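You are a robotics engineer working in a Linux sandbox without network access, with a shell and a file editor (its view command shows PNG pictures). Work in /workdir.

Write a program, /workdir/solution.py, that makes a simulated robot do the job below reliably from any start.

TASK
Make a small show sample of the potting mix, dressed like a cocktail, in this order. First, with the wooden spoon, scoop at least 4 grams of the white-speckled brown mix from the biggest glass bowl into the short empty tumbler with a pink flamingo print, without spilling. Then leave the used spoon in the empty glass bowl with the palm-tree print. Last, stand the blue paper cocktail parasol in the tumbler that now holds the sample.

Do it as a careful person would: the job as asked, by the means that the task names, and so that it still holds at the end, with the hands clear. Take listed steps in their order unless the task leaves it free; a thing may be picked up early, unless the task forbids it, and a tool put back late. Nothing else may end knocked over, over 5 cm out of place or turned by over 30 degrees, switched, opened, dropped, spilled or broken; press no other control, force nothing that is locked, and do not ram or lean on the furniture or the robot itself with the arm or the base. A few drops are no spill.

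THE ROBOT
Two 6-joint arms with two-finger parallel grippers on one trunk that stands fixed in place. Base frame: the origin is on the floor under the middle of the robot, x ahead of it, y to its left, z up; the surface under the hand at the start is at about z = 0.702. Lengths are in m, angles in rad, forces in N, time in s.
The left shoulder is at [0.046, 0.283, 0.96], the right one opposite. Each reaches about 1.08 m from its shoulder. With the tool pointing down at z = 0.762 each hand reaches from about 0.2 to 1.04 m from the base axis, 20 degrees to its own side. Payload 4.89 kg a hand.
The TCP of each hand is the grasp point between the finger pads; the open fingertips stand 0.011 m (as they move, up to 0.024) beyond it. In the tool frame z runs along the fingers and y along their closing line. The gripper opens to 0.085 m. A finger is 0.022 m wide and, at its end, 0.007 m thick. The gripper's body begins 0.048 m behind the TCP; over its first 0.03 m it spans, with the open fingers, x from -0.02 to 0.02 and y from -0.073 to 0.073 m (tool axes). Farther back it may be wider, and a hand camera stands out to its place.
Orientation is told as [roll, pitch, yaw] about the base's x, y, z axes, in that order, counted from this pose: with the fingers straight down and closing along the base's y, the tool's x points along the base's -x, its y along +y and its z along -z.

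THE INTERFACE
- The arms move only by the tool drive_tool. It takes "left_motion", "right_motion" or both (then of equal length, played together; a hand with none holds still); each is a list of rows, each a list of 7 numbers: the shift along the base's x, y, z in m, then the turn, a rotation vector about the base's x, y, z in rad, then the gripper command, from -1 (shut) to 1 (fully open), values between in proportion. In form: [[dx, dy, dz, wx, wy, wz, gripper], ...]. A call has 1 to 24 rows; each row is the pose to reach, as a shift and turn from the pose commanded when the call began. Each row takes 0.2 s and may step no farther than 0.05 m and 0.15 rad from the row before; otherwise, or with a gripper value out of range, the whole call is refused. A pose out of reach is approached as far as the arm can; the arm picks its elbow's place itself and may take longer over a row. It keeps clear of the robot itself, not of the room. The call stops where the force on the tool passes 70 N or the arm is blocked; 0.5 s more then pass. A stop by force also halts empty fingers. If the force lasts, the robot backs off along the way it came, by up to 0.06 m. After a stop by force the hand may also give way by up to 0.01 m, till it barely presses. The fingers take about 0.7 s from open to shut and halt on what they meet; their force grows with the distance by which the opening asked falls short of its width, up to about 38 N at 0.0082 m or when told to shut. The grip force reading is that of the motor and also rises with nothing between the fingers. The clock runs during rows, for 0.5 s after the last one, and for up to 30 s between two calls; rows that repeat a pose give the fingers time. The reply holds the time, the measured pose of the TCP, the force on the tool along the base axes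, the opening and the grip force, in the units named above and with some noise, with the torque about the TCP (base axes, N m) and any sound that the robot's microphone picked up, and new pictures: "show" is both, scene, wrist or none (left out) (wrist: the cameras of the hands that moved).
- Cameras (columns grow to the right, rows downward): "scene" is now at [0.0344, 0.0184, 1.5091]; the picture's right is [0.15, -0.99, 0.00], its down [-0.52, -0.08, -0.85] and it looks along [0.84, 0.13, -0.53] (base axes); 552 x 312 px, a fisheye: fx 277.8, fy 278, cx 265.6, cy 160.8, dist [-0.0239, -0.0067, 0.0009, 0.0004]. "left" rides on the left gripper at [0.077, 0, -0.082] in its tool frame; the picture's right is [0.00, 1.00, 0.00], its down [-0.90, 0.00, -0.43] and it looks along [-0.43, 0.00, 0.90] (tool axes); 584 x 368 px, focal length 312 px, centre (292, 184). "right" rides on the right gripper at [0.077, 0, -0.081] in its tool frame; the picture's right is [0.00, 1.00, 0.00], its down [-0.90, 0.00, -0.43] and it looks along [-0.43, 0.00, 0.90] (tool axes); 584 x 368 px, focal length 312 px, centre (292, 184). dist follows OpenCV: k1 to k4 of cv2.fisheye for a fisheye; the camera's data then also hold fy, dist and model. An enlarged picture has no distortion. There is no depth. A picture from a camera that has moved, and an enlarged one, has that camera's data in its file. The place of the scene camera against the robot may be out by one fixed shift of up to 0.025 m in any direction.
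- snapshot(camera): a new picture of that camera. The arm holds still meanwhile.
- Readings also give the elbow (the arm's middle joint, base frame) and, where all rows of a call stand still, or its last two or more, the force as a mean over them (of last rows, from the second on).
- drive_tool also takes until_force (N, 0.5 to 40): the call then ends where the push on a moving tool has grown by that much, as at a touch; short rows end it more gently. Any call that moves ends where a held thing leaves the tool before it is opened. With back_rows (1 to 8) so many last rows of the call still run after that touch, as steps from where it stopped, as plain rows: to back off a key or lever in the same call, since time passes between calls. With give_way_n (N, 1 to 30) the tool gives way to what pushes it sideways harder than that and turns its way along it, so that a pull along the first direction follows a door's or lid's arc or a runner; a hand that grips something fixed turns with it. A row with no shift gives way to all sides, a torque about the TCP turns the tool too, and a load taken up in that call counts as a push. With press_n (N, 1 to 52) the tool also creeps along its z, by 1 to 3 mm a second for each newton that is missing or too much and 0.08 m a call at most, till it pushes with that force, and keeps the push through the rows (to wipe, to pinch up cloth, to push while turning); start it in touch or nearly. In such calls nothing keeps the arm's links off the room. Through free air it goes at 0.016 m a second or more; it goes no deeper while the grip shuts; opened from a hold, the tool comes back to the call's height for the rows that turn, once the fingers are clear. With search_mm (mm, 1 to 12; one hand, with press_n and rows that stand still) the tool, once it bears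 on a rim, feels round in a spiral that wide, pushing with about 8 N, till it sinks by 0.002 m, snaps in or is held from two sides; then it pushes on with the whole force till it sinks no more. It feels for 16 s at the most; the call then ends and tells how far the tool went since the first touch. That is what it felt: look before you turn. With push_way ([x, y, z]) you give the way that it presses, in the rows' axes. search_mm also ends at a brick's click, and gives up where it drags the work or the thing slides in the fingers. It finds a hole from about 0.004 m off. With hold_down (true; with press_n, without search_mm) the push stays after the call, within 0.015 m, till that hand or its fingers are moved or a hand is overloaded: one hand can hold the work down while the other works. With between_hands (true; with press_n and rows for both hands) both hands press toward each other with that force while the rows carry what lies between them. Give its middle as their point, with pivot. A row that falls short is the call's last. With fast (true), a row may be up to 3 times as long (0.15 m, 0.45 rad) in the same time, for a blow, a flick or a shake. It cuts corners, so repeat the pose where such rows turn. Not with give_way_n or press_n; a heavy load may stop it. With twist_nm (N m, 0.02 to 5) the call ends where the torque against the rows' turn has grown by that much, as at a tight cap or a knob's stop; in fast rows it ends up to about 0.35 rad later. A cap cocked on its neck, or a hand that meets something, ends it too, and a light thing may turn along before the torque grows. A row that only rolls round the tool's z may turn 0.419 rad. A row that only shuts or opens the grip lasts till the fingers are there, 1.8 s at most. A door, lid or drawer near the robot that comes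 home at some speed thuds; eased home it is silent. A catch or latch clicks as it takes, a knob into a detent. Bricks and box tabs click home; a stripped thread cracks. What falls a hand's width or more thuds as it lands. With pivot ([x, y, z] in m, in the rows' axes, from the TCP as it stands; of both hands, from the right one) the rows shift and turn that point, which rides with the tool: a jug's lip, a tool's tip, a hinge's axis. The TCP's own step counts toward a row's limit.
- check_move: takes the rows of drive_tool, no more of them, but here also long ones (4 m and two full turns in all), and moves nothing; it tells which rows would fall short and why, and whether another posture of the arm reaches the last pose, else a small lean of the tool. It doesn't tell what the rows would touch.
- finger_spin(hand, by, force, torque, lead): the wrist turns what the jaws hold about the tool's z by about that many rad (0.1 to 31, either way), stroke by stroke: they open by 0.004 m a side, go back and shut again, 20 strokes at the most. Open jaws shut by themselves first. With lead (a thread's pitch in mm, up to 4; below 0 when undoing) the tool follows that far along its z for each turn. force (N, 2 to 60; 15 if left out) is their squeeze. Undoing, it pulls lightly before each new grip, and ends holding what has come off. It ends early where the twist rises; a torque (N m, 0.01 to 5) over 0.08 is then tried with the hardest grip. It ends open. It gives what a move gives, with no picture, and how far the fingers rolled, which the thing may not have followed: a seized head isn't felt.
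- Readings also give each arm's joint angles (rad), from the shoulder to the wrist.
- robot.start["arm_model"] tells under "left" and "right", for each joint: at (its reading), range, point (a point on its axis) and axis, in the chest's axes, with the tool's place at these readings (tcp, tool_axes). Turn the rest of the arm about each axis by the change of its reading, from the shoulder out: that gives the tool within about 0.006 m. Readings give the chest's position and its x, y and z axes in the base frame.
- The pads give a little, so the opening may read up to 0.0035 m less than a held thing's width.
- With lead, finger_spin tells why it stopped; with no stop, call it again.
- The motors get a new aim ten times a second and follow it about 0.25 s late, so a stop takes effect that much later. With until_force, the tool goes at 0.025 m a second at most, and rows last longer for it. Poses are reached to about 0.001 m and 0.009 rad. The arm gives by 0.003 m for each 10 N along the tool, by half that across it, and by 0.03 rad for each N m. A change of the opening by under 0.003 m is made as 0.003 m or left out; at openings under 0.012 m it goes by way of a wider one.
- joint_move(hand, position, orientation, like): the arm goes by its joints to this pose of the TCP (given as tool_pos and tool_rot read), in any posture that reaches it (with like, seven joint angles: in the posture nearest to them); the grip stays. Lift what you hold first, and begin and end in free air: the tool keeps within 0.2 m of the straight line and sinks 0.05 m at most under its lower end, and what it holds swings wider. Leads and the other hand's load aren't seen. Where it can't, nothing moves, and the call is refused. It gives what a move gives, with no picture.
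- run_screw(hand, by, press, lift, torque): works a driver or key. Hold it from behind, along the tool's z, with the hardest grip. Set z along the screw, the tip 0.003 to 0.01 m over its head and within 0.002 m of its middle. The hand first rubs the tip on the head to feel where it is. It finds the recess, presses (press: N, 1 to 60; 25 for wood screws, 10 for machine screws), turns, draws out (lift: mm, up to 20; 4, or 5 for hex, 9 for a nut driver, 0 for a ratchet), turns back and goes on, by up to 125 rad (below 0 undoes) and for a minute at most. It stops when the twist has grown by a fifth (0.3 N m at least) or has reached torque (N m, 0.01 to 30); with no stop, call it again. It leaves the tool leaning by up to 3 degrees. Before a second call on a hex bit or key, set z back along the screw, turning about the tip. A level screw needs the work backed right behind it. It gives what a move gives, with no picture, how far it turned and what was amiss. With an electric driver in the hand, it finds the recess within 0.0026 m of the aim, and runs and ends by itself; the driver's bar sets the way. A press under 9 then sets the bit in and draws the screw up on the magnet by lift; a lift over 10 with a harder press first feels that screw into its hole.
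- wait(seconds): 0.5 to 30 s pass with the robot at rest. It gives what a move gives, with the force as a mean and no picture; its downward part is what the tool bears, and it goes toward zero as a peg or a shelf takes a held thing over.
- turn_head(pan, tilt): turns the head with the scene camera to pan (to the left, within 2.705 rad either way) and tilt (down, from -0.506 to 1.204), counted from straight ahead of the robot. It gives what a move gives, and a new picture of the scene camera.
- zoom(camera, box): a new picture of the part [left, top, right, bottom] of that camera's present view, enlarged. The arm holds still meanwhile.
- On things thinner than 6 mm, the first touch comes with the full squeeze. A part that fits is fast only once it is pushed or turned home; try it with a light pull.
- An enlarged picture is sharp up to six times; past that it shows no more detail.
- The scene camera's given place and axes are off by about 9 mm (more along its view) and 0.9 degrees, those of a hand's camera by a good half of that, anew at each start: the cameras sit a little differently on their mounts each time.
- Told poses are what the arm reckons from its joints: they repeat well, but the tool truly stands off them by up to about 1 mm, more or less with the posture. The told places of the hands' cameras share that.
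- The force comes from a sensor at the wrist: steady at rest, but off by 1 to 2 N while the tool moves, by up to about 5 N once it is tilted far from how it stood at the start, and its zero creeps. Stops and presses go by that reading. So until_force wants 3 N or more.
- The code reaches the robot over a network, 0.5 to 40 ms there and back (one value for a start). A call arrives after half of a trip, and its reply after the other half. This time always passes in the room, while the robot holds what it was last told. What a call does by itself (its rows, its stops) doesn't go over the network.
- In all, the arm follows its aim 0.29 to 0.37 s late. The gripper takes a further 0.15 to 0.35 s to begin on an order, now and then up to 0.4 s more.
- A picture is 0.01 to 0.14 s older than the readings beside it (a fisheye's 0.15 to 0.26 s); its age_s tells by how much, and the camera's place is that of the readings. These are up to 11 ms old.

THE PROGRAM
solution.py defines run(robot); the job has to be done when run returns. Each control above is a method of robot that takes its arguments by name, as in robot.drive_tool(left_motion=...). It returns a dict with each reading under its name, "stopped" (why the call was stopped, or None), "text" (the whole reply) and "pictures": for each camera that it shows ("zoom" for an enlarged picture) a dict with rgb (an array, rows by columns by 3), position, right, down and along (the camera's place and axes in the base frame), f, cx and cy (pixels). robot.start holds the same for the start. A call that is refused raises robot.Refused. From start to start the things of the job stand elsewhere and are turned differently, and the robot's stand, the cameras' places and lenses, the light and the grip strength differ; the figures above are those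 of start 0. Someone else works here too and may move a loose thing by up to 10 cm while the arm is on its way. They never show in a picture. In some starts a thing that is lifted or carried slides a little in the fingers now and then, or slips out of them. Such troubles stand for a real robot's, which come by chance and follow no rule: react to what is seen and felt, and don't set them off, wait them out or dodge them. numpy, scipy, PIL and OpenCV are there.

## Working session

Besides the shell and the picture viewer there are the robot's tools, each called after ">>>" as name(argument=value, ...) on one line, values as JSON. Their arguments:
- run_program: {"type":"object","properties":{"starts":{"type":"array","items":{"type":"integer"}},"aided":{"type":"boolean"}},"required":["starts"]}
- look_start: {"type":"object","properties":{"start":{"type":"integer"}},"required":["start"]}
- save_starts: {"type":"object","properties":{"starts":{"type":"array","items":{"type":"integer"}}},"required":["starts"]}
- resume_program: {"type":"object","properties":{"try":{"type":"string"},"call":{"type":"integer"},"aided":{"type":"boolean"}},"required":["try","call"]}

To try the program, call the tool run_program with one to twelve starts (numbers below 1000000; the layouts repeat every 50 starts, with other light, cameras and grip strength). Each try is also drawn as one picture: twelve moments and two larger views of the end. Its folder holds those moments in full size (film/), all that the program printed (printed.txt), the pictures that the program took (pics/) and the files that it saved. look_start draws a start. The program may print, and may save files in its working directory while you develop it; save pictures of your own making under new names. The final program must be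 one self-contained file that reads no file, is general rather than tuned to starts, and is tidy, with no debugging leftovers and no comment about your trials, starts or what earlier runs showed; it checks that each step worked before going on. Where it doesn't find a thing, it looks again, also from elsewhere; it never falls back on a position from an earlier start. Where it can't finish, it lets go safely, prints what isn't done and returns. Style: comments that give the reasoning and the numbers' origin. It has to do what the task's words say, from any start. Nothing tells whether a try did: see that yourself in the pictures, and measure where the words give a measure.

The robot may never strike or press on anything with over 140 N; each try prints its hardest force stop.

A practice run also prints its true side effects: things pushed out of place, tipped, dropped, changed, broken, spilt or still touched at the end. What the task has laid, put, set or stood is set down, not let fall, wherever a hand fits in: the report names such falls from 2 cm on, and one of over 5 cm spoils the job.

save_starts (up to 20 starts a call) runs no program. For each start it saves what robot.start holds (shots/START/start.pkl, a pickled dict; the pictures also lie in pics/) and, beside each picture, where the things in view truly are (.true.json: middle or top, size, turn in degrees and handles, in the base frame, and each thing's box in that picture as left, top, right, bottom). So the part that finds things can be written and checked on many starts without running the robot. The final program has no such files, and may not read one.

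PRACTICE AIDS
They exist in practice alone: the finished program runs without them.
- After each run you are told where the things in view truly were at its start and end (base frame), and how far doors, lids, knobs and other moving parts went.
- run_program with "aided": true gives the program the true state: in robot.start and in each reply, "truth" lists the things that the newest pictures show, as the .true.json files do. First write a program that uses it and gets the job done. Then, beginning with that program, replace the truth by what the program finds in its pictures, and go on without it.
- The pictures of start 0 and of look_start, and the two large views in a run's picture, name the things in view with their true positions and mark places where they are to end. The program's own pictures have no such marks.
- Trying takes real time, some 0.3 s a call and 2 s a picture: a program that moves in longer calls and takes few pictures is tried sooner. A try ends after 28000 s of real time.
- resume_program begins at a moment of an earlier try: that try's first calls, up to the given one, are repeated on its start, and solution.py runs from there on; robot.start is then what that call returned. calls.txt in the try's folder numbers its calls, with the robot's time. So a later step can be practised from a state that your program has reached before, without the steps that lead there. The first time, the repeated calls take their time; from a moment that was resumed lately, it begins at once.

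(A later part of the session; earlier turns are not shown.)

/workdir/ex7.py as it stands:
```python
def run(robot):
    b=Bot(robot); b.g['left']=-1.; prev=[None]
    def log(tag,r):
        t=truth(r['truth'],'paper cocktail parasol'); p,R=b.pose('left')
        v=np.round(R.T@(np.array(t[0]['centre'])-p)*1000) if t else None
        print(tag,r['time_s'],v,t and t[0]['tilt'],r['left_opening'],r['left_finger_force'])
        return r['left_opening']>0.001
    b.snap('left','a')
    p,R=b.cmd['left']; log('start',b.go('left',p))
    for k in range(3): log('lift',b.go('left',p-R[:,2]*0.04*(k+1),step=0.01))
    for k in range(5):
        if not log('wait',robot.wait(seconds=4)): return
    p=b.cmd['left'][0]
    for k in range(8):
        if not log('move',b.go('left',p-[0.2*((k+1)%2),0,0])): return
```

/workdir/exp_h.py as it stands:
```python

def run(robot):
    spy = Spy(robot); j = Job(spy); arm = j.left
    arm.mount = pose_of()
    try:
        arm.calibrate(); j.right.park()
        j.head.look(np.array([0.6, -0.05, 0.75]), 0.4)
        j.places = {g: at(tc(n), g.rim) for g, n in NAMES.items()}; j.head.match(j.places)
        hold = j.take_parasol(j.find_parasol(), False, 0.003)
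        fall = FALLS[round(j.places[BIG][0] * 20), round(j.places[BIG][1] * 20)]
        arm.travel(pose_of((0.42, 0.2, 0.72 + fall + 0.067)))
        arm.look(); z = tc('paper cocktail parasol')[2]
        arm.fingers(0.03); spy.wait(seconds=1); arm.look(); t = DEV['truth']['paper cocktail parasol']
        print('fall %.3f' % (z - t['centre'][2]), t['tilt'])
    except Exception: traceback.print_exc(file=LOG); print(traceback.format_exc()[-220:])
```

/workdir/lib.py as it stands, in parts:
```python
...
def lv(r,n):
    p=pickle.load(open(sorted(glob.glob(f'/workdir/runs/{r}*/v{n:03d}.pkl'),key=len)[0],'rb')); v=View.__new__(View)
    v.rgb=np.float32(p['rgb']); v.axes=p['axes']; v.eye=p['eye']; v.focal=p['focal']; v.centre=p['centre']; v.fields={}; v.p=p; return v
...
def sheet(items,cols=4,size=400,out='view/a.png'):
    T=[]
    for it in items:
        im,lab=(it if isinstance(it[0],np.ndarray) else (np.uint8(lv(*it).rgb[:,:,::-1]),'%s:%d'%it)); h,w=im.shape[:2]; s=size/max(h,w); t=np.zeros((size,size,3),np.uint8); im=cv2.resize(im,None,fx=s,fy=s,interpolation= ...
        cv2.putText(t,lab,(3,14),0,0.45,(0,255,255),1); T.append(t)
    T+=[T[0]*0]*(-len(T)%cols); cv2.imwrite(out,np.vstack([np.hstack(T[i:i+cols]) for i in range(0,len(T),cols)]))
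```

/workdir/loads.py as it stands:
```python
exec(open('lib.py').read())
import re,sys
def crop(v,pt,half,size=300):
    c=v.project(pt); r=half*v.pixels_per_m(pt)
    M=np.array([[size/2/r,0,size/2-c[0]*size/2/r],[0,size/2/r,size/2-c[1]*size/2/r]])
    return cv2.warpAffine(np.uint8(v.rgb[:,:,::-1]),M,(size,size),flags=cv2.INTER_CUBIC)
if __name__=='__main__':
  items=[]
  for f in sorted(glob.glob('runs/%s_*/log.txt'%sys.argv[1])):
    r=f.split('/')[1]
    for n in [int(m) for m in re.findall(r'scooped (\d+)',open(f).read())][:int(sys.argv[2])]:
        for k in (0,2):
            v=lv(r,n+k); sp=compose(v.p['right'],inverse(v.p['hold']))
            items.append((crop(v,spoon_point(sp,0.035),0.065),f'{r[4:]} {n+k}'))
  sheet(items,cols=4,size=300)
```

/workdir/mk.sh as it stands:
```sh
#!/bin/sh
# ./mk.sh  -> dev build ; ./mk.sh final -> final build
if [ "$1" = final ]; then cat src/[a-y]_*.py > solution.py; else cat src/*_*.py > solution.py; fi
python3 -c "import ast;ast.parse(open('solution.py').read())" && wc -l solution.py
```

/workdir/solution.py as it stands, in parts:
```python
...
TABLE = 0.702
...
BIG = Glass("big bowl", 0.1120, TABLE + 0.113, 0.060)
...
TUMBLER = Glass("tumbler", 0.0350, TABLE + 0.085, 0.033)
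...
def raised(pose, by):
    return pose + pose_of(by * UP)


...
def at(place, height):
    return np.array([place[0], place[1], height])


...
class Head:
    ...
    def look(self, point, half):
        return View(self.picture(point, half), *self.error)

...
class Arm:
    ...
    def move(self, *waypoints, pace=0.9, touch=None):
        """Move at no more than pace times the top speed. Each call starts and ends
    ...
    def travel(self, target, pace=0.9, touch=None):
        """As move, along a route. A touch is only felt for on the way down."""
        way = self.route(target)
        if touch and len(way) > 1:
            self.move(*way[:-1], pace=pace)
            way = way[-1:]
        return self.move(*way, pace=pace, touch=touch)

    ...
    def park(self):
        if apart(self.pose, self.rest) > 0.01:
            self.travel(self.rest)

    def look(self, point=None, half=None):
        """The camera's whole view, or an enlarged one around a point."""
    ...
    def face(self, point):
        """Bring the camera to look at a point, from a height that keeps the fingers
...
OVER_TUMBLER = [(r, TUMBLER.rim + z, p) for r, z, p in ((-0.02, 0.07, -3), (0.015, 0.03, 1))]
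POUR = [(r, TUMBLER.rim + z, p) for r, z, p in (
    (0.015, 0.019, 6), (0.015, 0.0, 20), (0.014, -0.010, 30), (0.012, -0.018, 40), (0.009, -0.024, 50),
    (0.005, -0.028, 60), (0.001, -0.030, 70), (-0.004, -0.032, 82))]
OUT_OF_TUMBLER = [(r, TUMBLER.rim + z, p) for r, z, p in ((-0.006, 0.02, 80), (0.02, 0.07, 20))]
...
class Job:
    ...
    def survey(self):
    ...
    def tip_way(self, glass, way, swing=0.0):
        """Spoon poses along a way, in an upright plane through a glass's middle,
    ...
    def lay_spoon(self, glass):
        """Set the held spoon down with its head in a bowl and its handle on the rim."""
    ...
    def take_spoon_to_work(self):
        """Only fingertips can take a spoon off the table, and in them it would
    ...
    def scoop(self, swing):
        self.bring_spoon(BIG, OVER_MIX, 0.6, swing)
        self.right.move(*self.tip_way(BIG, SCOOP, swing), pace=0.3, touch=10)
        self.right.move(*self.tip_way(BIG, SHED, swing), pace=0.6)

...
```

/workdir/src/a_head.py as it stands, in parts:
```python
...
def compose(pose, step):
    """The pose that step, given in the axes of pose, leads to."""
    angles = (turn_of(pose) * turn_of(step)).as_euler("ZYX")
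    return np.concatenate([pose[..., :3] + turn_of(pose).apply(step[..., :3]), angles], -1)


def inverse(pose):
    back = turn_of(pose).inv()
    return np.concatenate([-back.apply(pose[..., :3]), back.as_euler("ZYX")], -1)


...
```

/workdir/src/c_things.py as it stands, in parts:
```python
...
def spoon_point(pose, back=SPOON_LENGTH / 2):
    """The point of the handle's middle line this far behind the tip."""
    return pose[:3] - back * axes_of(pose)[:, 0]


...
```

```bash
cd /workdir && grep -n -B8 -A6 "wait(" ex7.py | cut -c1-170 | head -70; for r in runs/00[2-9]_* runs/01[0-3]_*; do grep -il "weigh\|force\|Fz" $r/printed.txt 2>/dev/null; done
```

```text
4-        t=truth(r['truth'],'paper cocktail parasol'); p,R=b.pose('left')
5-        v=np.round(R.T@(np.array(t[0]['centre'])-p)*1000) if t else None
6-        print(tag,r['time_s'],v,t and t[0]['tilt'],r['left_opening'],r['left_finger_force'])
7-        return r['left_opening']>0.001
8-    b.snap('left','a')
9-    p,R=b.cmd['left']; log('start',b.go('left',p))
10-    for k in range(3): log('lift',b.go('left',p-R[:,2]*0.04*(k+1),step=0.01))
11-    for k in range(5):
12:        if not log('wait',robot.wait(seconds=4)): return
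13-    p=b.cmd['left'][0]
14-    for k in range(8):
15-        if not log('move',b.go('left',p-[0.2*((k+1)%2),0,0])): return
runs/003_start0/printed.txt
runs/004_start0/printed.txt
runs/005_start3/printed.txt
runs/007_start0/printed.txt
runs/008_start1/printed.txt
runs/012_start2/printed.txt
runs/012_start6/printed.txt
runs/012_start7/printed.txt
runs/012_start8/printed.txt
```

```bash
cd /workdir && for r in 005_start3 007_start0 008_start1; do echo == $r; grep -i "weigh\|Fz" runs/$r/printed.txt | head -8 | cut -c1-200; done; grep -ln "wait(" runs/*/solution.py | head -12 | tr '\n' ' '; grep -n -B6 -A6 "wait(" exp_probe.py exp_h.py | cut -c1-160 | head -60
```

```text
== 005_start3
== 007_start0
== 008_start1
runs/013_start8/solution.py runs/047_start105/solution.py runs/048_start105/solution.py runs/052_start113/solution.py runs/053_start113/solution.py runs/054_start113/solution.py runs/070_start100/solution.py runs/070_start101/solution.py runs/070_start102/solution.py runs/070_start103/solution.py runs/080_start305/solution.py runs/086_start319/solution.py exp_probe.py-7-    for x, y, h, p, r in [(0.803,0.168,-2,9,-13),(0.803,0.168,-2,9,-8),(0.803,0.168,-3,9,-3),(0.855,0.164,-5,0,1.5),(0.845,0.164,-5,0,1.5),(0.858
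exp_probe.py-8-                          (0.857,0.122,12,9,-11),(0.857,0.122,11,9,-1),(0.857,0.122,11,0,-6),(0.857,0.122,11,-9,-6),(0.83,0.2,0,0,10),(0.83,0.2,0
exp_probe.py-9-        tip = pose_of(np.array([x, y, 0.715]) + o, *deg([h, p, r])); hand = compose(tip, pose_of(FINGERTIP * UP))
exp_probe.py-10-        try:
exp_probe.py-11-            arm.travel(compose(hand, pose_of(0.27 * UP)))
exp_probe.py-12-            arm.move(compose(hand, pose_of(0.14 * UP)))
exp_probe.py:13:            r0 = spy.wait(seconds=0.5)
exp_probe.py:14:            ok = arm.move(hand, touch=4); r1 = spy.wait(seconds=0.5)
exp_probe.py-15-            F, T = [(np.array(r1[k]) - r0[k]) @ axes_of(hand) for k in ('left_contact_force', 'left_ft_torque')]
exp_probe.py-16-            print((x, y, h, p, r), 'free' if ok else ('short %d' % mm(np.linalg.norm(arm.pose[:3] - hand[:3])), F.round(1), T.round(2), 'foot', 
exp_probe.py-17-            arm.move(compose(hand, pose_of(0.27 * UP)))
exp_probe.py-18-        except GiveUp as e: print((x, y, h, p, r), e)
exp_probe.py-19-    arm.park(); j.head.look(np.array([0.8, 0.05, 0.75]), 0.4)
--
exp_h.py-7-        j.head.look(np.array([0.6, -0.05, 0.75]), 0.4)
exp_h.py-8-        j.places = {g: at(tc(n), g.rim) for g, n in NAMES.items()}; j.head.match(j.places)
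exp_h.py-9-        hold = j.take_parasol(j.find_parasol(), False, 0.003)
exp_h.py-10-        fall = FALLS[round(j.places[BIG][0] * 20), round(j.places[BIG][1] * 20)]
exp_h.py-11-        arm.travel(pose_of((0.42, 0.2, 0.72 + fall + 0.067)))
exp_h.py-12-        arm.look(); z = tc('paper cocktail parasol')[2]
exp_h.py:13:        arm.fingers(0.03); spy.wait(seconds=1); arm.look(); t = DEV['truth']['paper cocktail parasol']
exp_h.py-14-        print('fall %.3f' % (z - t['centre'][2]), t['tilt'])
exp_h.py-15-    except Exception: traceback.print_exc(file=LOG); print(traceback.format_exc()[-220:])
```

```bash
cd /workdir && cat > exp_mass.py <<'EOF'


def run(robot):
    spy = Spy(robot)
    try:
        j = Job(spy); j.survey(); j.take_spoon_to_work(); j.scoop(0)
        true = j.places[TUMBLER].copy()
        j.places[TUMBLER] = true + [0.08, -0.17, 0]
        def way(w): return [raised(p, -0.035) for p in j.tip_way(TUMBLER, w)]
        top = j.tip_way(TUMBLER, OVER_TUMBLER)[0]
        def weigh():
            j.right.travel(top); spy.wait(seconds=2)
            rs = [spy.wait(seconds=3) for _ in range(2)]
            print('F', [r['right_contact_force'] for r in rs], [r['right_ft_torque'] for r in rs])
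        weigh()
        j.right.move(*way(POUR), pace=0.35); j.right.move(*j.tip_way(TUMBLER, OUT_OF_TUMBLER), pace=0.7)
        weigh()
        j.lay_spoon(BIG); j.right.face(at(j.places[TUMBLER], TABLE)); j.right.look(); print('view', DEV['n']); j.right.park()
    except Exception: traceback.print_exc(file=LOG); print(traceback.format_exc()[-320:])
EOF
cat src/*_*.py exp_mass.py > solution.py
```

```text
(no output)
```

>>> run_program(starts=[401,406,420], aided=true)

```text
start 401: the program ran to its end; ended at 191 s after 195 calls; force stops 0; side effects: spilled 5 ml or g; something was spilt; picture: runs/100_start401/film.png
truly, at the start (base frame, m): wooden spoon middle [0.545, -0.115, 0.71], turned 88.0 degrees; big palm-print bowl middle [0.9, -0.056, 0.758], turned -90.0 degrees; flamingo tumbler middle [0.391, 0.049, 0.745], turned -131.0 degrees; medium palm-print bowl middle [0.675, -0.125, 0.742], turned -85.0 degrees; paper cocktail parasol middle [0.921, 0.169, 0.83], turned -85.0 degrees; plain glass tumbler middle [0.615, 0.375, 0.745], turned -20.0 degrees; small flamingo bowl middle [0.71, 0.245, 0.738], turned -35.0 degrees; flour scoop middle [0.565, 0.18, 0.723], turned -86.0 degrees; palm-print tumbler middle [0.74, 0.385, 0.745], turned 0.0 degrees; small nursery pot middle [0.595, -0.37, 0.744], turned -90.0 degrees; potted climbing plant middle [0.79, -0.32, 0.815], turned -90.0 degrees; small palm-print bowl middle [0.725, 0.075, 0.738], turned -70.0 degrees; potted tradescantia middle [0.909, 0.308, 0.863], turned -90.0 degrees
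truly, at the end (base frame, m): wooden spoon middle [0.819, -0.082, 0.812], turned 20.0 degrees; big palm-print bowl middle [0.9, -0.056, 0.758], turned -90.0 degrees; flamingo tumbler middle [0.391, 0.049, 0.745], turned -131.0 degrees; medium palm-print bowl middle [0.675, -0.125, 0.742], turned -85.0 degrees; paper cocktail parasol middle [0.921, 0.169, 0.83], turned -85.0 degrees; small nursery pot middle [0.595, -0.37, 0.744], turned -90.0 degrees; plain glass tumbler middle [0.615, 0.375, 0.745], turned -20.0 degrees
truly, parts that move: kitchen scale tare button slides from 0 (shut) to 2 (open) mm: -0 at the start, -0 to -0 on the way, -0 at the end; left table drawer slides from 0 (shut) to 300 (open) mm: 0 at the start, 0 to 0 on the way, 0 at the end; right table drawer slides from 0 (shut) to 300 (open) mm: 0 at the start, 0 to 0 on the way, 0 at the end
F [[-0.9, 3.2, -0.4], [-1.0, 3.3, -0.4]] [[-0.43, -0.11, 0.11], [-0.44, -0.11, 0.1]]
F [[-0.8, 2.5, -0.2], [-0.5, 2.6, -0.9]] [[-0.37, -0.1, 0.08], [-0.33, -0.03, 0.1]]
view 32

start 406: the program ran to its end; ended at 57 s after 96 calls; force stops 0; side effects: none; picture: runs/100_start406/film.png
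truly, at the start (base frame, m): wooden spoon middle [0.595, -0.065, 0.71], turned 88.0 degrees; big palm-print bowl middle [0.95, -0.006, 0.758], turned -90.0 degrees; flamingo tumbler middle [0.491, 0.088, 0.745], turned -26.0 degrees; medium palm-print bowl middle [0.725, -0.075, 0.742], turned -85.0 degrees; paper cocktail parasol middle [0.971, 0.219, 0.83], turned -85.0 degrees; small nursery pot middle [0.645, -0.32, 0.744], turned -90.0 degrees; potted climbing plant middle [0.84, -0.27, 0.815], turned -90.0 degrees; flour scoop middle [0.615, 0.23, 0.723], turned -86.0 degrees; plain glass tumbler middle [0.665, 0.425, 0.745], turned -20.0 degrees; small flamingo bowl middle [0.76, 0.295, 0.738], turned -35.0 degrees
truly, at the end (base frame, m): wooden spoon middle [0.591, -0.074, 0.71], turned 87.0 degrees; big palm-print bowl middle [0.95, -0.006, 0.758], turned -90.0 degrees; flamingo tumbler middle [0.491, 0.088, 0.745], turned -26.0 degrees; medium palm-print bowl middle [0.725, -0.075, 0.742], turned -85.0 degrees; paper cocktail parasol middle [0.971, 0.219, 0.83], turned -85.0 degrees; small nursery pot middle [0.645, -0.32, 0.744], turned -90.0 degrees; potted climbing plant middle [0.84, -0.27, 0.815], turned -90.0 degrees; small palm-print bowl middle [0.775, 0.125, 0.738], turned -70.0 degrees; left table drawer middle [0.505, 0.107, 0.597], slid to 0.0 (shut 0.0, open 0.3); kitchen scale middle [0.685, -0.525, 0.711], turned -90.0 degrees; flour scoop middle [0.615, 0.23, 0.723], turned -86.0 degrees; right table drawer middle [0.505, -0.488, 0.597], slid to 0.0 (shut 0.0, open 0.3)
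truly, parts that move: left table drawer slides from 0 (shut) to 300 (open) mm: 0 at the start, 0 to 0 on the way, 0 at the end; right table drawer slides from 0 (shut) to 300 (open) mm: 0 at the start, 0 to 0 on the way, 0 at the end
return all(self.drive(part, **options) for part in np.split(poses, calls))
  File "solution.py", line 799, in <genexpr>
    return all(self.drive(part, **options) for part in np.split(poses, calls))
               ~~~~~~~~~~^^^^^^^^^^^^^^^^^
  File "solution.py", line 765, in drive
    raise Slipped
<run_path>.Slipped

start 420: the program ran to its end; ended at 181 s after 195 calls; force stops 0; side effects: none; picture: runs/100_start420/film.png
truly, at the start (base frame, m): wooden spoon middle [0.595, -0.165, 0.71], turned 88.0 degrees; big palm-print bowl middle [0.95, -0.106, 0.758], turned -90.0 degrees; flamingo tumbler middle [0.468, -0.083, 0.745], turned 29.0 degrees; medium palm-print bowl middle [0.725, -0.175, 0.742], turned -85.0 degrees; paper cocktail parasol middle [0.971, 0.119, 0.83], turned -85.0 degrees; plain glass tumbler middle [0.665, 0.325, 0.745], turned -20.0 degrees; flour scoop middle [0.615, 0.13, 0.723], turned -86.0 degrees; small flamingo bowl middle [0.76, 0.195, 0.738], turned -35.0 degrees; small nursery pot middle [0.645, -0.42, 0.744], turned -90.0 degrees; potted climbing plant middle [0.84, -0.37, 0.815], turned -90.0 degrees; palm-print tumbler middle [0.79, 0.335, 0.745], turned 0.0 degrees; small palm-print bowl middle [0.775, 0.025, 0.738], turned -70.0 degrees
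truly, at the end (base frame, m): wooden spoon middle [0.864, -0.131, 0.814], turned 16.0 degrees; big palm-print bowl middle [0.95, -0.106, 0.758], turned -90.0 degrees; flamingo tumbler middle [0.468, -0.083, 0.745], turned 29.0 degrees; medium palm-print bowl middle [0.725, -0.175, 0.742], turned -85.0 degrees; paper cocktail parasol middle [0.971, 0.119, 0.83], turned -85.0 degrees
truly, parts that move: left table drawer slides from 0 (shut) to 300 (open) mm: 0 at the start, 0 to 0 on the way, 0 at the end; right table drawer slides from 0 (shut) to 300 (open) mm: 0 at the start, 0 to 0 on the way, 0 at the end
F [[-1.0, -0.2, -1.2], [-1.2, -0.2, -1.2]] [[0.09, -0.06, -0.12], [0.09, -0.08, -0.13]]
F [[-0.9, -0.3, -1.2], [-0.9, -0.4, -1.2]] [[0.1, -0.06, -0.11], [0.1, -0.06, -0.12]]
view 32
```

```bash
cd /workdir && ./mk.sh final
```

```text
1543 solution.py
```

```bash
cd /workdir && python3 - <<'EOF'
exec(open('loads.py').read().split("if __name__")[0])
from PIL import Image
ims=[np.uint8(lv(r,32).rgb) for r in ('100_start401','100_start420')]
im=np.hstack(ims); Image.fromarray(im).resize((im.shape[1]*3//2,im.shape[0]*3//2),Image.LANCZOS).save('view/b.png')
EOF
```

```text
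(no output)
```

View /workdir/view/b.png

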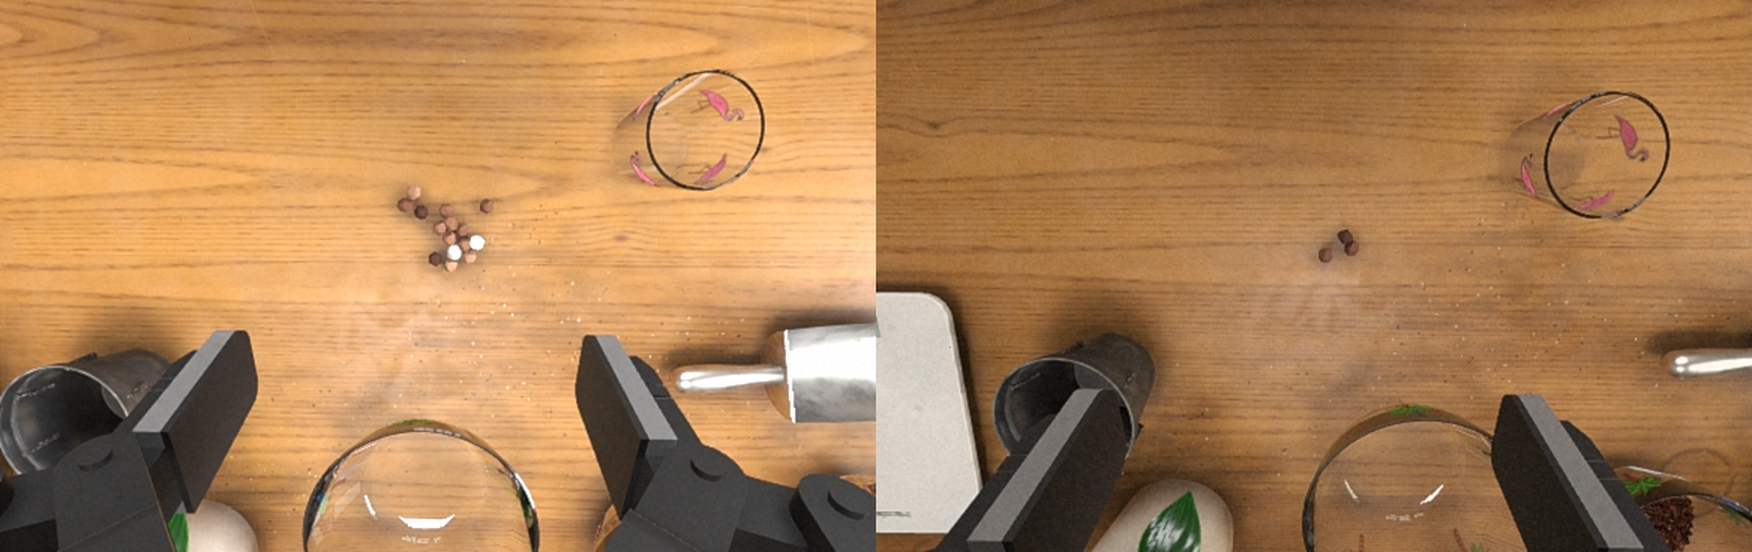

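```bash
cd /workdir && grep -v "track\|still" runs/100_start420/log.txt | cut -c1-140 | tail -22; python3 - <<'EOF'
exec(open('loads.py').read().split("if __name__")[0])
items=[]
for r in ('100_start420','100_start401'):
  for n in range(26,31):
    v=lv(r,n); sp=compose(v.p['right'],inverse(v.p['hold']))
    items.append((crop(v,spoon_point(sp,0.035),0.08),f'{r[4:]} {n}'))
sheet(items,cols=5,size=300)
EOF
```

```text
  8.2 mount left [ 2  5 15] 0.2
 14.7 mount right [ 1 -4 13] -0.7
 27.3 head True [ 7  2 15] ('tumbler', [469, -83], array([1, 0])) ('empty bowl', [727, -175], array([2, 0])) ('big bowl', [951, -105], array
 34.3 spoon 8 [602 -15 708] [88.2  0. ] q 0.57 err c [-1, 2, 0] h [-1, 3, 0]
 49.2    stop: stopped in row 2 (right hand): the force take_spoon_to_work>carry_spoon>grip_spoon
 52.2 grip True [-250   18] 0.0 [-250   18] 0.0 0.0125 err c [0, 0, -1] h [0, 0, -1]
 55.6   hold 16 [-252   18] 2.3 q 0.40 err c [-1, 0, 0] h [-1, 0, 0]
 63.4   hold 17 [-251   18] 1.3 q 0.39 err c [-1, 0, -2] h [0, -1, 0]
 71.5 laid big bowl 19.7 err c [-1, -1, -3] h [0, 0, -2]
 75.5 spoon 19 [1006  -91  761] [16.1 19.3] q 0.50 err c [-2, 0, 0] h [-1, 1, 1]
 86.3 grip True [-145    6] 36.0 [-145    6] 36.0 0.0109 err c [-2, 0, 0] h [-2, 0, 1]
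 87.9   hold 27 [-145    6] 36.0 q 0.29 err c [-3, 0, 0] h [-2, 1, 1]
108.6 scooped 29
165.6   hold 30 [-129    7] 29.6 q 0.21 err c [-5, 0, -5] h [-4, 0, -6]
170.9    stop: stopped in row 2 (right hand): the force lay_spoon
174.4 laid big bowl 19.9 err c [-5, -1, -7] h [-4, -1, -4]
```

View /workdir/view/a.png

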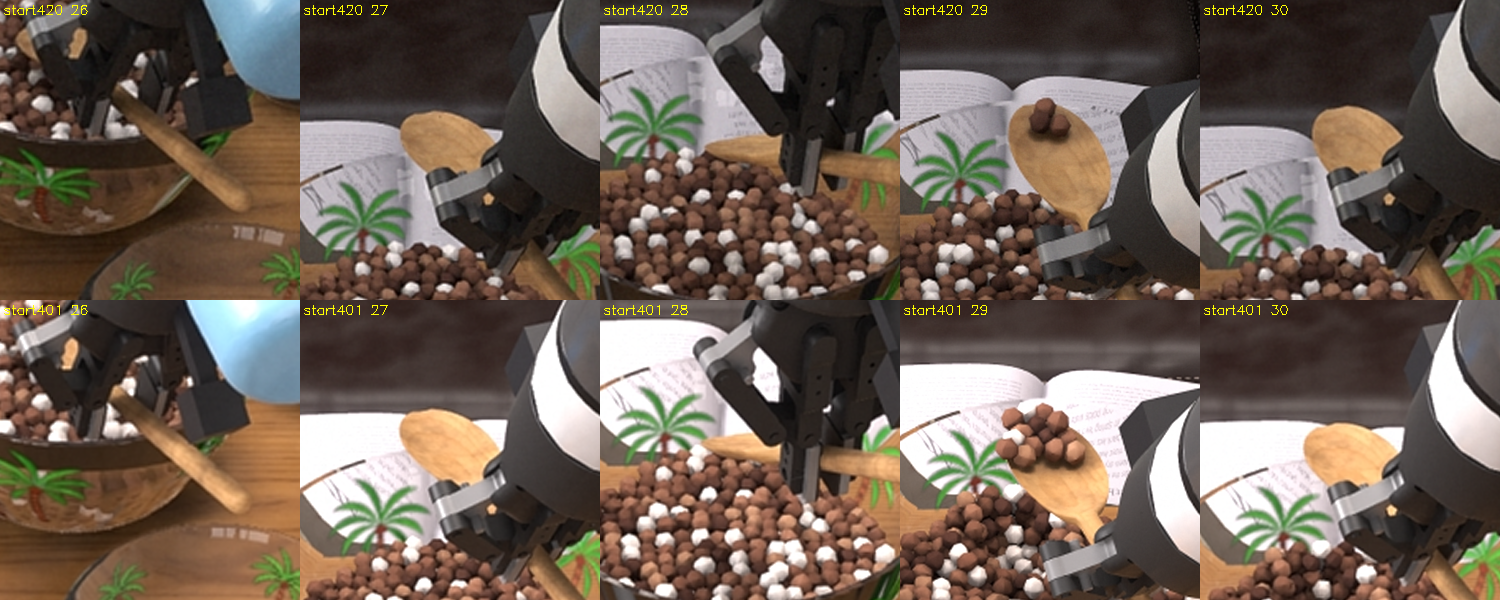

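```bash
cd /workdir && ./mk.sh final && grep -c "DEV\|truth" solution.py; cp solution.py final_v3.py; md5sum solution.py
```

```text
1543 solution.py
0
94a935c9e5fe048699b90bfb9245e2b2  solution.py
```

>>> run_program(starts=[30,31,32,33,34,35,36,37,38,39], aided=false)

```text
start 30: the program ran to its end; ended at 254 s after 312 calls; force stops 0; side effects: none; picture: runs/101_start30/film.png
truly, at the start (base frame, m): wooden spoon middle [0.528, -0.108, 0.71], turned 84.0 degrees; big palm-print bowl middle [0.9, -0.056, 0.758], turned -90.0 degrees; flamingo tumbler middle [0.364, -0.027, 0.745], turned -55.0 degrees; medium palm-print bowl middle [0.675, -0.125, 0.742], turned -85.0 degrees; paper cocktail parasol middle [0.921, 0.169, 0.83], turned -85.0 degrees; flour scoop middle [0.565, 0.18, 0.723], turned -86.0 degrees; small flamingo bowl middle [0.71, 0.245, 0.738], turned -35.0 degrees; plain glass tumbler middle [0.615, 0.375, 0.745], turned -20.0 degrees; small palm-print bowl middle [0.725, 0.075, 0.738], turned -70.0 degrees; small nursery pot middle [0.595, -0.37, 0.744], turned -90.0 degrees; palm-print tumbler middle [0.74, 0.385, 0.745], turned 0.0 degrees; potted climbing plant middle [0.79, -0.32, 0.815], turned -90.0 degrees; potted tradescantia middle [0.909, 0.308, 0.863], turned -90.0 degrees; tall flamingo glass middle [0.929, 0.17, 0.782], turned -90.0 degrees
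truly, at the end (base frame, m): wooden spoon middle [0.603, -0.152, 0.788], turned 19.0 degrees; big palm-print bowl middle [0.9, -0.056, 0.758], turned -90.0 degrees; flamingo tumbler middle [0.364, -0.027, 0.745], turned -55.0 degrees; medium palm-print bowl middle [0.675, -0.125, 0.742], turned -85.0 degrees; paper cocktail parasol middle [0.342, -0.041, 0.76], turned -101.0 degrees; small nursery pot middle [0.595, -0.37, 0.744], turned -90.0 degrees; plain glass tumbler middle [0.615, 0.375, 0.745], turned -20.0 degrees
truly, parts that move: kitchen scale tare button slides from 0 (shut) to 2 (open) mm: -0 at the start, -0 to -0 on the way, -0 at the end; left table drawer slides from 0 (shut) to 300 (open) mm: 0 at the start, 0 to 0 on the way, 0 at the end; right table drawer slides from 0 (shut) to 300 (open) mm: 0 at the start, 0 to 0 on the way, 0 at the end; pull-out reading board slides from 0 (shut) to 150 (open) mm: 150 at the start, 150 to 150 on the way, 150 at the end
Done.

start 31: the program ran to its end; ended at 548 s after 691 calls; force stops 0; side effects: none; picture: runs/101_start31/film.png
truly, at the start (base frame, m): wooden spoon middle [0.595, -0.165, 0.71], turned 88.0 degrees; big palm-print bowl middle [0.95, -0.106, 0.758], turned -90.0 degrees; flamingo tumbler middle [0.416, -0.025, 0.745], turned -162.0 degrees; medium palm-print bowl middle [0.725, -0.175, 0.742], turned -85.0 degrees; paper cocktail parasol middle [0.971, 0.119, 0.83], turned -85.0 degrees; flour scoop middle [0.615, 0.13, 0.723], turned -86.0 degrees; small nursery pot middle [0.645, -0.42, 0.744], turned -90.0 degrees; small flamingo bowl middle [0.76, 0.195, 0.738], turned -35.0 degrees; plain glass tumbler middle [0.665, 0.325, 0.745], turned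 -20.0 degrees; potted climbing plant middle [0.84, -0.37, 0.815], turned -90.0 degrees; small palm-print bowl middle [0.775, 0.025, 0.738], turned -70.0 degrees
truly, at the end (base frame, m): wooden spoon middle [0.65, -0.194, 0.789], turned 14.0 degrees; big palm-print bowl middle [0.95, -0.106, 0.758], turned -90.0 degrees; flamingo tumbler middle [0.416, -0.025, 0.745], turned -162.0 degrees; medium palm-print bowl middle [0.725, -0.175, 0.742], turned -85.0 degrees; paper cocktail parasol middle [0.395, -0.037, 0.759], turned 161.0 degrees
truly, parts that move: left table drawer slides from 0 (shut) to 300 (open) mm: 0 at the start, 0 to 0 on the way, 0 at the end; right table drawer slides from 0 (shut) to 300 (open) mm: 0 at the start, 0 to 0 on the way, 0 at the end
Done.

start 32: the program ran to its end; ended at 250 s after 312 calls; force stops 0; side effects: none; picture: runs/101_start32/film.png
truly, at the start (base frame, m): wooden spoon middle [0.545, -0.115, 0.71], turned 88.0 degrees; big palm-print bowl middle [0.9, -0.056, 0.758], turned -90.0 degrees; flamingo tumbler middle [0.338, 0.028, 0.745], turned -104.0 degrees; medium palm-print bowl middle [0.675, -0.125, 0.742], turned -85.0 degrees; paper cocktail parasol middle [0.921, 0.169, 0.83], turned -85.0 degrees; potted climbing plant middle [0.79, -0.32, 0.815], turned -90.0 degrees; small nursery pot middle [0.595, -0.37, 0.744], turned -90.0 degrees; flour scoop middle [0.565, 0.18, 0.723], turned -86.0 degrees; small flamingo bowl middle [0.71, 0.245, 0.738], turned -35.0 degrees; plain glass tumbler middle [0.615, 0.375, 0.745], turned -20.0 degrees; kitchen scale middle [0.635, -0.575, 0.711], turned -90.0 degrees; small palm-print bowl middle [0.725, 0.075, 0.738], turned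 -70.0 degrees; palm-print tumbler middle [0.74, 0.385, 0.745], turned 0.0 degrees
truly, at the end (base frame, m): wooden spoon middle [0.603, -0.152, 0.788], turned 19.0 degrees; big palm-print bowl middle [0.9, -0.056, 0.758], turned -90.0 degrees; flamingo tumbler middle [0.338, 0.028, 0.745], turned -104.0 degrees; medium palm-print bowl middle [0.675, -0.125, 0.742], turned -85.0 degrees; paper cocktail parasol middle [0.317, 0.017, 0.759], turned -88.0 degrees; small nursery pot middle [0.595, -0.37, 0.744], turned -90.0 degrees; plain glass tumbler middle [0.615, 0.375, 0.745], turned -20.0 degrees
truly, parts that move: kitchen scale tare button slides from 0 (shut) to 2 (open) mm: -0 at the start, -0 to -0 on the way, -0 at the end; left table drawer slides from 0 (shut) to 300 (open) mm: 0 at the start, 0 to 0 on the way, 0 at the end; pull-out reading board slides from 0 (shut) to 150 (open) mm: 150 at the start, 150 to 150 on the way, 150 at the end
Done.

start 33: the program ran to its end; ended at 245 s after 312 calls; force stops 0; side effects: none; picture: runs/101_start33/film.png
truly, at the start (base frame, m): wooden spoon middle [0.545, -0.115, 0.71], turned 88.0 degrees; big palm-print bowl middle [0.9, -0.056, 0.758], turned -90.0 degrees; flamingo tumbler middle [0.421, 0.04, 0.745], turned 104.0 degrees; medium palm-print bowl middle [0.675, -0.125, 0.742], turned -85.0 degrees; paper cocktail parasol middle [0.921, 0.169, 0.83], turned -85.0 degrees; small nursery pot middle [0.595, -0.37, 0.744], turned -90.0 degrees; potted climbing plant middle [0.79, -0.32, 0.815], turned -90.0 degrees; flour scoop middle [0.565, 0.18, 0.723], turned -86.0 degrees; plain glass tumbler middle [0.615, 0.375, 0.745], turned -20.0 degrees; small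 flamingo bowl middle [0.71, 0.245, 0.738], turned -35.0 degrees; small palm-print bowl middle [0.725, 0.075, 0.738], turned -70.0 degrees; palm-print tumbler middle [0.74, 0.385, 0.745], turned 0.0 degrees; kitchen scale middle [0.635, -0.575, 0.711], turned -90.0 degrees
truly, at the end (base frame, m): wooden spoon middle [0.602, -0.151, 0.789], turned 19.0 degrees; big palm-print bowl middle [0.9, -0.056, 0.758], turned -90.0 degrees; flamingo tumbler middle [0.421, 0.04, 0.745], turned 104.0 degrees; medium palm-print bowl middle [0.675, -0.125, 0.742], turned -85.0 degrees; paper cocktail parasol middle [0.399, 0.027, 0.76], turned -101.0 degrees; small nursery pot middle [0.595, -0.37, 0.744], turned -90.0 degrees; plain glass tumbler middle [0.615, 0.375, 0.745], turned -20.0 degrees
truly, parts that move: kitchen scale tare button slides from 0 (shut) to 2 (open) mm: -0 at the start, -0 to -0 on the way, -0 at the end; left table drawer slides from 0 (shut) to 300 (open) mm: 0 at the start, 0 to 0 on the way, 0 at the end; right table drawer slides from 0 (shut) to 300 (open) mm: 0 at the start, 0 to 0 on the way, 0 at the end; pull-out reading board slides from 0 (shut) to 150 (open) mm: 150 at the start, 150 to 150 on the way, 150 at the end
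Done.

start 34: the program ran to its end; ended at 384 s after 452 calls; force stops 0; side effects: none; picture: runs/101_start34/film.png
truly, at the start (base frame, m): wooden spoon middle [0.495, -0.065, 0.71], turned 88.0 degrees; big palm-print bowl middle [0.85, -0.006, 0.758], turned -90.0 degrees; flamingo tumbler middle [0.395, 0.098, 0.745], turned 100.0 degrees; medium palm-print bowl middle [0.625, -0.075, 0.742], turned -85.0 degrees; paper cocktail parasol middle [0.871, 0.219, 0.83], turned -85.0 degrees; potted climbing plant middle [0.74, -0.27, 0.815], turned -90.0 degrees; flamingo stirrer middle [0.888, 0.229, 0.808], turned -89.0 degrees; small nursery pot middle [0.545, -0.32, 0.744], turned -90.0 degrees; small flamingo bowl middle [0.66, 0.295, 0.738], turned -35.0 degrees; spotted paper straw middle [0.892, 0.215, 0.825], turned -88.0 degrees; palm-print tumbler middle [0.69, 0.435, 0.745], turned 0.0 degrees; potted tradescantia middle [0.859, 0.359, 0.863], turned -90.0 degrees; plain glass tumbler middle [0.565, 0.425, 0.745], turned -20.0 degrees; tall flamingo glass middle [0.879, 0.22, 0.782], turned -90.0 degrees; small palm-print bowl middle [0.675, 0.125, 0.738], turned -70.0 degrees; flour scoop middle [0.515, 0.23, 0.723], turned -86.0 degrees
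truly, at the end (base frame, m): wooden spoon middle [0.555, -0.107, 0.788], turned 25.0 degrees; big palm-print bowl middle [0.85, -0.006, 0.758], turned -90.0 degrees; flamingo tumbler middle [0.395, 0.098, 0.745], turned 100.0 degrees; medium palm-print bowl middle [0.625, -0.075, 0.742], turned -85.0 degrees; paper cocktail parasol middle [0.374, 0.085, 0.76], turned -84.0 degrees; plain glass tumbler middle [0.565, 0.425, 0.745], turned -20.0 degrees; small nursery pot middle [0.545, -0.32, 0.744], turned -90.0 degrees; kitchen scale tare button middle [0.499, -0.58, 0.721], slid to -0.0 (shut 0.0, open 0.002)
truly, parts that move: kitchen scale tare button slides from 0 (shut) to 2 (open) mm: -0 at the start, -0 to -0 on the way, -0 at the end; left table drawer slides from 0 (shut) to 300 (open) mm: 0 at the start, 0 to 0 on the way, 0 at the end; right table drawer slides from 0 (shut) to 300 (open) mm: 0 at the start, 0 to 0 on the way, 0 at the end; pull-out reading board slides from 0 (shut) to 150 (open) mm: 150 at the start, 150 to 150 on the way, 150 at the end
Done.

start 35: the program ran to its end; ended at 687 s after 886 calls; force stops 0; side effects: empty tumbler tipped; empty tumbler was pushed out of place; picture: runs/101_start35/film.png
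truly, at the start (base frame, m): wooden spoon middle [0.595, -0.115, 0.71], turned 88.0 degrees; big palm-print bowl middle [0.95, -0.056, 0.758], turned -90.0 degrees; flamingo tumbler middle [0.476, -0.036, 0.745], turned -1.0 degrees; medium palm-print bowl middle [0.725, -0.125, 0.742], turned -85.0 degrees; paper cocktail parasol middle [0.971, 0.169, 0.83], turned -85.0 degrees; flour scoop middle [0.615, 0.18, 0.723], turned -86.0 degrees; small nursery pot middle [0.645, -0.37, 0.744], turned -90.0 degrees; plain glass tumbler middle [0.665, 0.375, 0.745], turned -20.0 degrees; small flamingo bowl middle [0.76, 0.245, 0.738], turned -35.0 degrees; potted climbing plant middle [0.84, -0.32, 0.815], turned -90.0 degrees; small palm-print bowl middle [0.775, 0.075, 0.738], turned -70.0 degrees
truly, at the end (base frame, m): wooden spoon middle [0.659, -0.11, 0.788], turned -13.0 degrees; big palm-print bowl middle [0.95, -0.056, 0.758], turned -90.0 degrees; flamingo tumbler middle [0.483, -0.115, 0.736], turned 11.0 degrees; medium palm-print bowl middle [0.734, -0.125, 0.742], turned -91.0 degrees; paper cocktail parasol middle [0.481, 0.065, 0.745], turned 178.0 degrees
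truly, parts that move: left table drawer slides from 0 (shut) to 300 (open) mm: 0 at the start, 0 to 0 on the way, 0 at the end; right table drawer slides from 0 (shut) to 300 (open) mm: 0 at the start, 0 to 0 on the way, 0 at the end; pull-out reading board slides from 0 (shut) to 150 (open) mm: 150 at the start, 150 to 150 on the way, 150 at the end
Stopped: the tumbler doesn't stay in sight and in place. Not done: stand the parasol in the tumbler

start 36: the program ran to its end; ended at 245 s after 312 calls; force stops 0; side effects: none; picture: runs/101_start36/film.png
truly, at the start (base frame, m): wooden spoon middle [0.495, -0.115, 0.71], turned 88.0 degrees; big palm-print bowl middle [0.85, -0.056, 0.758], turned -90.0 degrees; flamingo tumbler middle [0.358, 0.035, 0.745], turned -160.0 degrees; medium palm-print bowl middle [0.625, -0.125, 0.742], turned -85.0 degrees; paper cocktail parasol middle [0.871, 0.169, 0.83], turned -85.0 degrees; flour scoop middle [0.515, 0.18, 0.723], turned -86.0 degrees; small nursery pot middle [0.545, -0.37, 0.744], turned -90.0 degrees; small flamingo bowl middle [0.66, 0.245, 0.738], turned -35.0 degrees; potted climbing plant middle [0.74, -0.32, 0.815], turned -90.0 degrees; small palm-print bowl middle [0.675, 0.075, 0.738], turned -70.0 degrees; plain glass tumbler middle [0.565, 0.375, 0.745], turned -20.0 degrees; palm-print tumbler middle [0.69, 0.385, 0.745], turned 0.0 degrees; flamingo stirrer middle [0.888, 0.179, 0.808], turned -89.0 degrees
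truly, at the end (base frame, m): wooden spoon middle [0.552, -0.152, 0.789], turned 20.0 degrees; big palm-print bowl middle [0.85, -0.056, 0.758], turned -90.0 degrees; flamingo tumbler middle [0.358, 0.035, 0.745], turned -160.0 degrees; medium palm-print bowl middle [0.625, -0.125, 0.742], turned -85.0 degrees; paper cocktail parasol middle [0.337, 0.022, 0.76], turned -86.0 degrees; small nursery pot middle [0.545, -0.37, 0.744], turned -90.0 degrees; plain glass tumbler middle [0.565, 0.375, 0.745], turned -20.0 degrees; kitchen scale tare button middle [0.499, -0.63, 0.721], slid to -0.0 (shut 0.0, open 0.002)
truly, parts that move: kitchen scale tare button slides from 0 (shut) to 2 (open) mm: -0 at the start, -0 to -0 on the way, -0 at the end; left table drawer slides from 0 (shut) to 300 (open) mm: 0 at the start, 0 to 0 on the way, 0 at the end; right table drawer slides from 0 (shut) to 300 (open) mm: 0 at the start, 0 to 0 on the way, 0 at the end; pull-out reading board slides from 0 (shut) to 150 (open) mm: 150 at the start, 150 to 150 on the way, 150 at the end
Done.

start 37: the program ran to its end; ended at 257 s after 312 calls; force stops 0; side effects: none; picture: runs/101_start37/film.png
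truly, at the start (base frame, m): wooden spoon middle [0.545, -0.115, 0.71], turned 88.0 degrees; big palm-print bowl middle [0.9, -0.056, 0.758], turned -90.0 degrees; flamingo tumbler middle [0.356, -0.013, 0.745], turned -155.0 degrees; medium palm-print bowl middle [0.675, -0.125, 0.742], turned -85.0 degrees; paper cocktail parasol middle [0.921, 0.169, 0.83], turned -85.0 degrees; flour scoop middle [0.565, 0.18, 0.723], turned -86.0 degrees; plain glass tumbler middle [0.615, 0.375, 0.745], turned -20.0 degrees; small nursery pot middle [0.595, -0.37, 0.744], turned -90.0 degrees; small flamingo bowl middle [0.71, 0.245, 0.738], turned -35.0 degrees; potted climbing plant middle [0.79, -0.32, 0.815], turned -90.0 degrees; palm-print tumbler middle [0.74, 0.385, 0.745], turned 0.0 degrees; small palm-print bowl middle [0.725, 0.075, 0.738], turned -70.0 degrees
truly, at the end (base frame, m): wooden spoon middle [0.602, -0.151, 0.789], turned 19.0 degrees; big palm-print bowl middle [0.9, -0.056, 0.758], turned -90.0 degrees; flamingo tumbler middle [0.356, -0.013, 0.745], turned -155.0 degrees; medium palm-print bowl middle [0.675, -0.125, 0.742], turned -85.0 degrees; paper cocktail parasol middle [0.334, -0.024, 0.759], turned -99.0 degrees; small nursery pot middle [0.595, -0.37, 0.744], turned -90.0 degrees; plain glass tumbler middle [0.615, 0.375, 0.745], turned -20.0 degrees
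truly, parts that move: kitchen scale tare button slides from 0 (shut) to 2 (open) mm: -0 at the start, -0 to -0 on the way, -0 at the end; left table drawer slides from 0 (shut) to 300 (open) mm: 0 at the start, 0 to 0 on the way, 0 at the end; right table drawer slides from 0 (shut) to 300 (open) mm: 0 at the start, 0 to 0 on the way, 0 at the end; pull-out reading board slides from 0 (shut) to 150 (open) mm: 150 at the start, 150 to 150 on the way, 150 at the end
Done.

start 38: the program ran to its end; ended at 250 s after 312 calls; force stops 0; side effects: none; picture: runs/101_start38/film.png
truly, at the start (base frame, m): wooden spoon middle [0.436, -0.152, 0.71], turned -96.0 degrees; big palm-print bowl middle [0.85, -0.056, 0.758], turned -90.0 degrees; flamingo tumbler middle [0.314, -0.035, 0.745], turned -50.0 degrees; medium palm-print bowl middle [0.625, -0.125, 0.742], turned -85.0 degrees; paper cocktail parasol middle [0.871, 0.169, 0.83], turned -85.0 degrees; potted climbing plant middle [0.74, -0.32, 0.815], turned -90.0 degrees; small nursery pot middle [0.545, -0.37, 0.744], turned -90.0 degrees; small palm-print bowl middle [0.675, 0.075, 0.738], turned -70.0 degrees; small flamingo bowl middle [0.66, 0.245, 0.738], turned -35.0 degrees; flour scoop middle [0.515, 0.18, 0.723], turned -86.0 degrees; flamingo stirrer middle [0.888, 0.179, 0.808], turned -89.0 degrees; spotted paper straw middle [0.892, 0.165, 0.825], turned -88.0 degrees; plain glass tumbler middle [0.565, 0.375, 0.745], turned -20.0 degrees; tall flamingo glass middle [0.879, 0.17, 0.782], turned -90.0 degrees; flamingo tumbler middle [0.929, -0.21, 0.745], turned -90.0 degrees; kitchen scale middle [0.585, -0.575, 0.711], turned -90.0 degrees
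truly, at the end (base frame, m): wooden spoon middle [0.552, -0.152, 0.789], turned 20.0 degrees; big palm-print bowl middle [0.85, -0.056, 0.758], turned -90.0 degrees; flamingo tumbler middle [0.314, -0.035, 0.745], turned -50.0 degrees; medium palm-print bowl middle [0.625, -0.125, 0.742], turned -85.0 degrees; paper cocktail parasol middle [0.294, -0.047, 0.759], turned -84.0 degrees; small nursery pot middle [0.545, -0.37, 0.744], turned -90.0 degrees; plain glass tumbler middle [0.565, 0.375, 0.745], turned -20.0 degrees; kitchen scale tare button middle [0.499, -0.63, 0.721], slid to -0.0 (shut 0.0, open 0.002)
truly, parts that move: kitchen scale tare button slides from 0 (shut) to 2 (open) mm: -0 at the start, -0 to -0 on the way, -0 at the end; left table drawer slides from 0 (shut) to 300 (open) mm: 0 at the start, 0 to 0 on the way, 0 at the end; pull-out reading board slides from 0 (shut) to 150 (open) mm: 150 at the start, 150 to 150 on the way, 150 at the end
Done.

start 39: the program ran to its end; ended at 240 s after 313 calls; force stops 0; side effects: none; picture: runs/101_start39/film.png
truly, at the start (base frame, m): wooden spoon middle [0.495, -0.115, 0.71], turned 88.0 degrees; big palm-print bowl middle [0.85, -0.056, 0.758], turned -90.0 degrees; flamingo tumbler middle [0.3, -0.033, 0.745], turned -26.0 degrees; medium palm-print bowl middle [0.625, -0.125, 0.742], turned -85.0 degrees; paper cocktail parasol middle [0.871, 0.169, 0.83], turned -85.0 degrees; potted climbing plant middle [0.74, -0.32, 0.815], turned -90.0 degrees; small nursery pot middle [0.545, -0.37, 0.744], turned -90.0 degrees; palm-print tumbler middle [0.69, 0.385, 0.745], turned 0.0 degrees; small flamingo bowl middle [0.66, 0.245, 0.738], turned -35.0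 degrees; plain glass tumbler middle [0.565, 0.375, 0.745], turned -20.0 degrees; flamingo stirrer middle [0.888, 0.179, 0.808], turned -89.0 degrees; potted tradescantia middle [0.859, 0.309, 0.863], turned -90.0 degrees; spotted paper straw middle [0.892, 0.165, 0.825], turned -88.0 degrees; tall flamingo glass middle [0.879, 0.17, 0.782], turned -90.0 degrees; flour scoop middle [0.515, 0.18, 0.723], turned -86.0 degrees; small palm-print bowl middle [0.675, 0.075, 0.738], turned -70.0 degrees
truly, at the end (base frame, m): wooden spoon middle [0.552, -0.154, 0.789], turned 20.0 degrees; big palm-print bowl middle [0.85, -0.056, 0.758], turned -90.0 degrees; flamingo tumbler middle [0.3, -0.033, 0.745], turned -26.0 degrees; medium palm-print bowl middle [0.625, -0.125, 0.742], turned -85.0 degrees; paper cocktail parasol middle [0.279, -0.044, 0.759], turned -86.0 degrees; small nursery pot middle [0.545, -0.37, 0.744], turned -90.0 degrees; plain glass tumbler middle [0.565, 0.375, 0.745], turned -20.0 degrees; kitchen scale tare button middle [0.499, -0.63, 0.721], slid to -0.0 (shut 0.0, open 0.002)
truly, parts that move: left table drawer slides from 0 (shut) to 300 (open) mm: 0 at the start, 0 to 0 on the way, 0 at the end; right table drawer slides from 0 (shut) to 300 (open) mm: 0 at the start, 0 to 0 on the way, 0 at the end; pull-out reading board slides from 0 (shut) to 150 (open) mm: 150 at the start, 150 to 150 on the way, 150 at the end; kitchen scale tare button slides from 0 (shut) to 2 (open) mm: -0 at the start, -0 to -0 on the way, -0 at the end
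Done.
```

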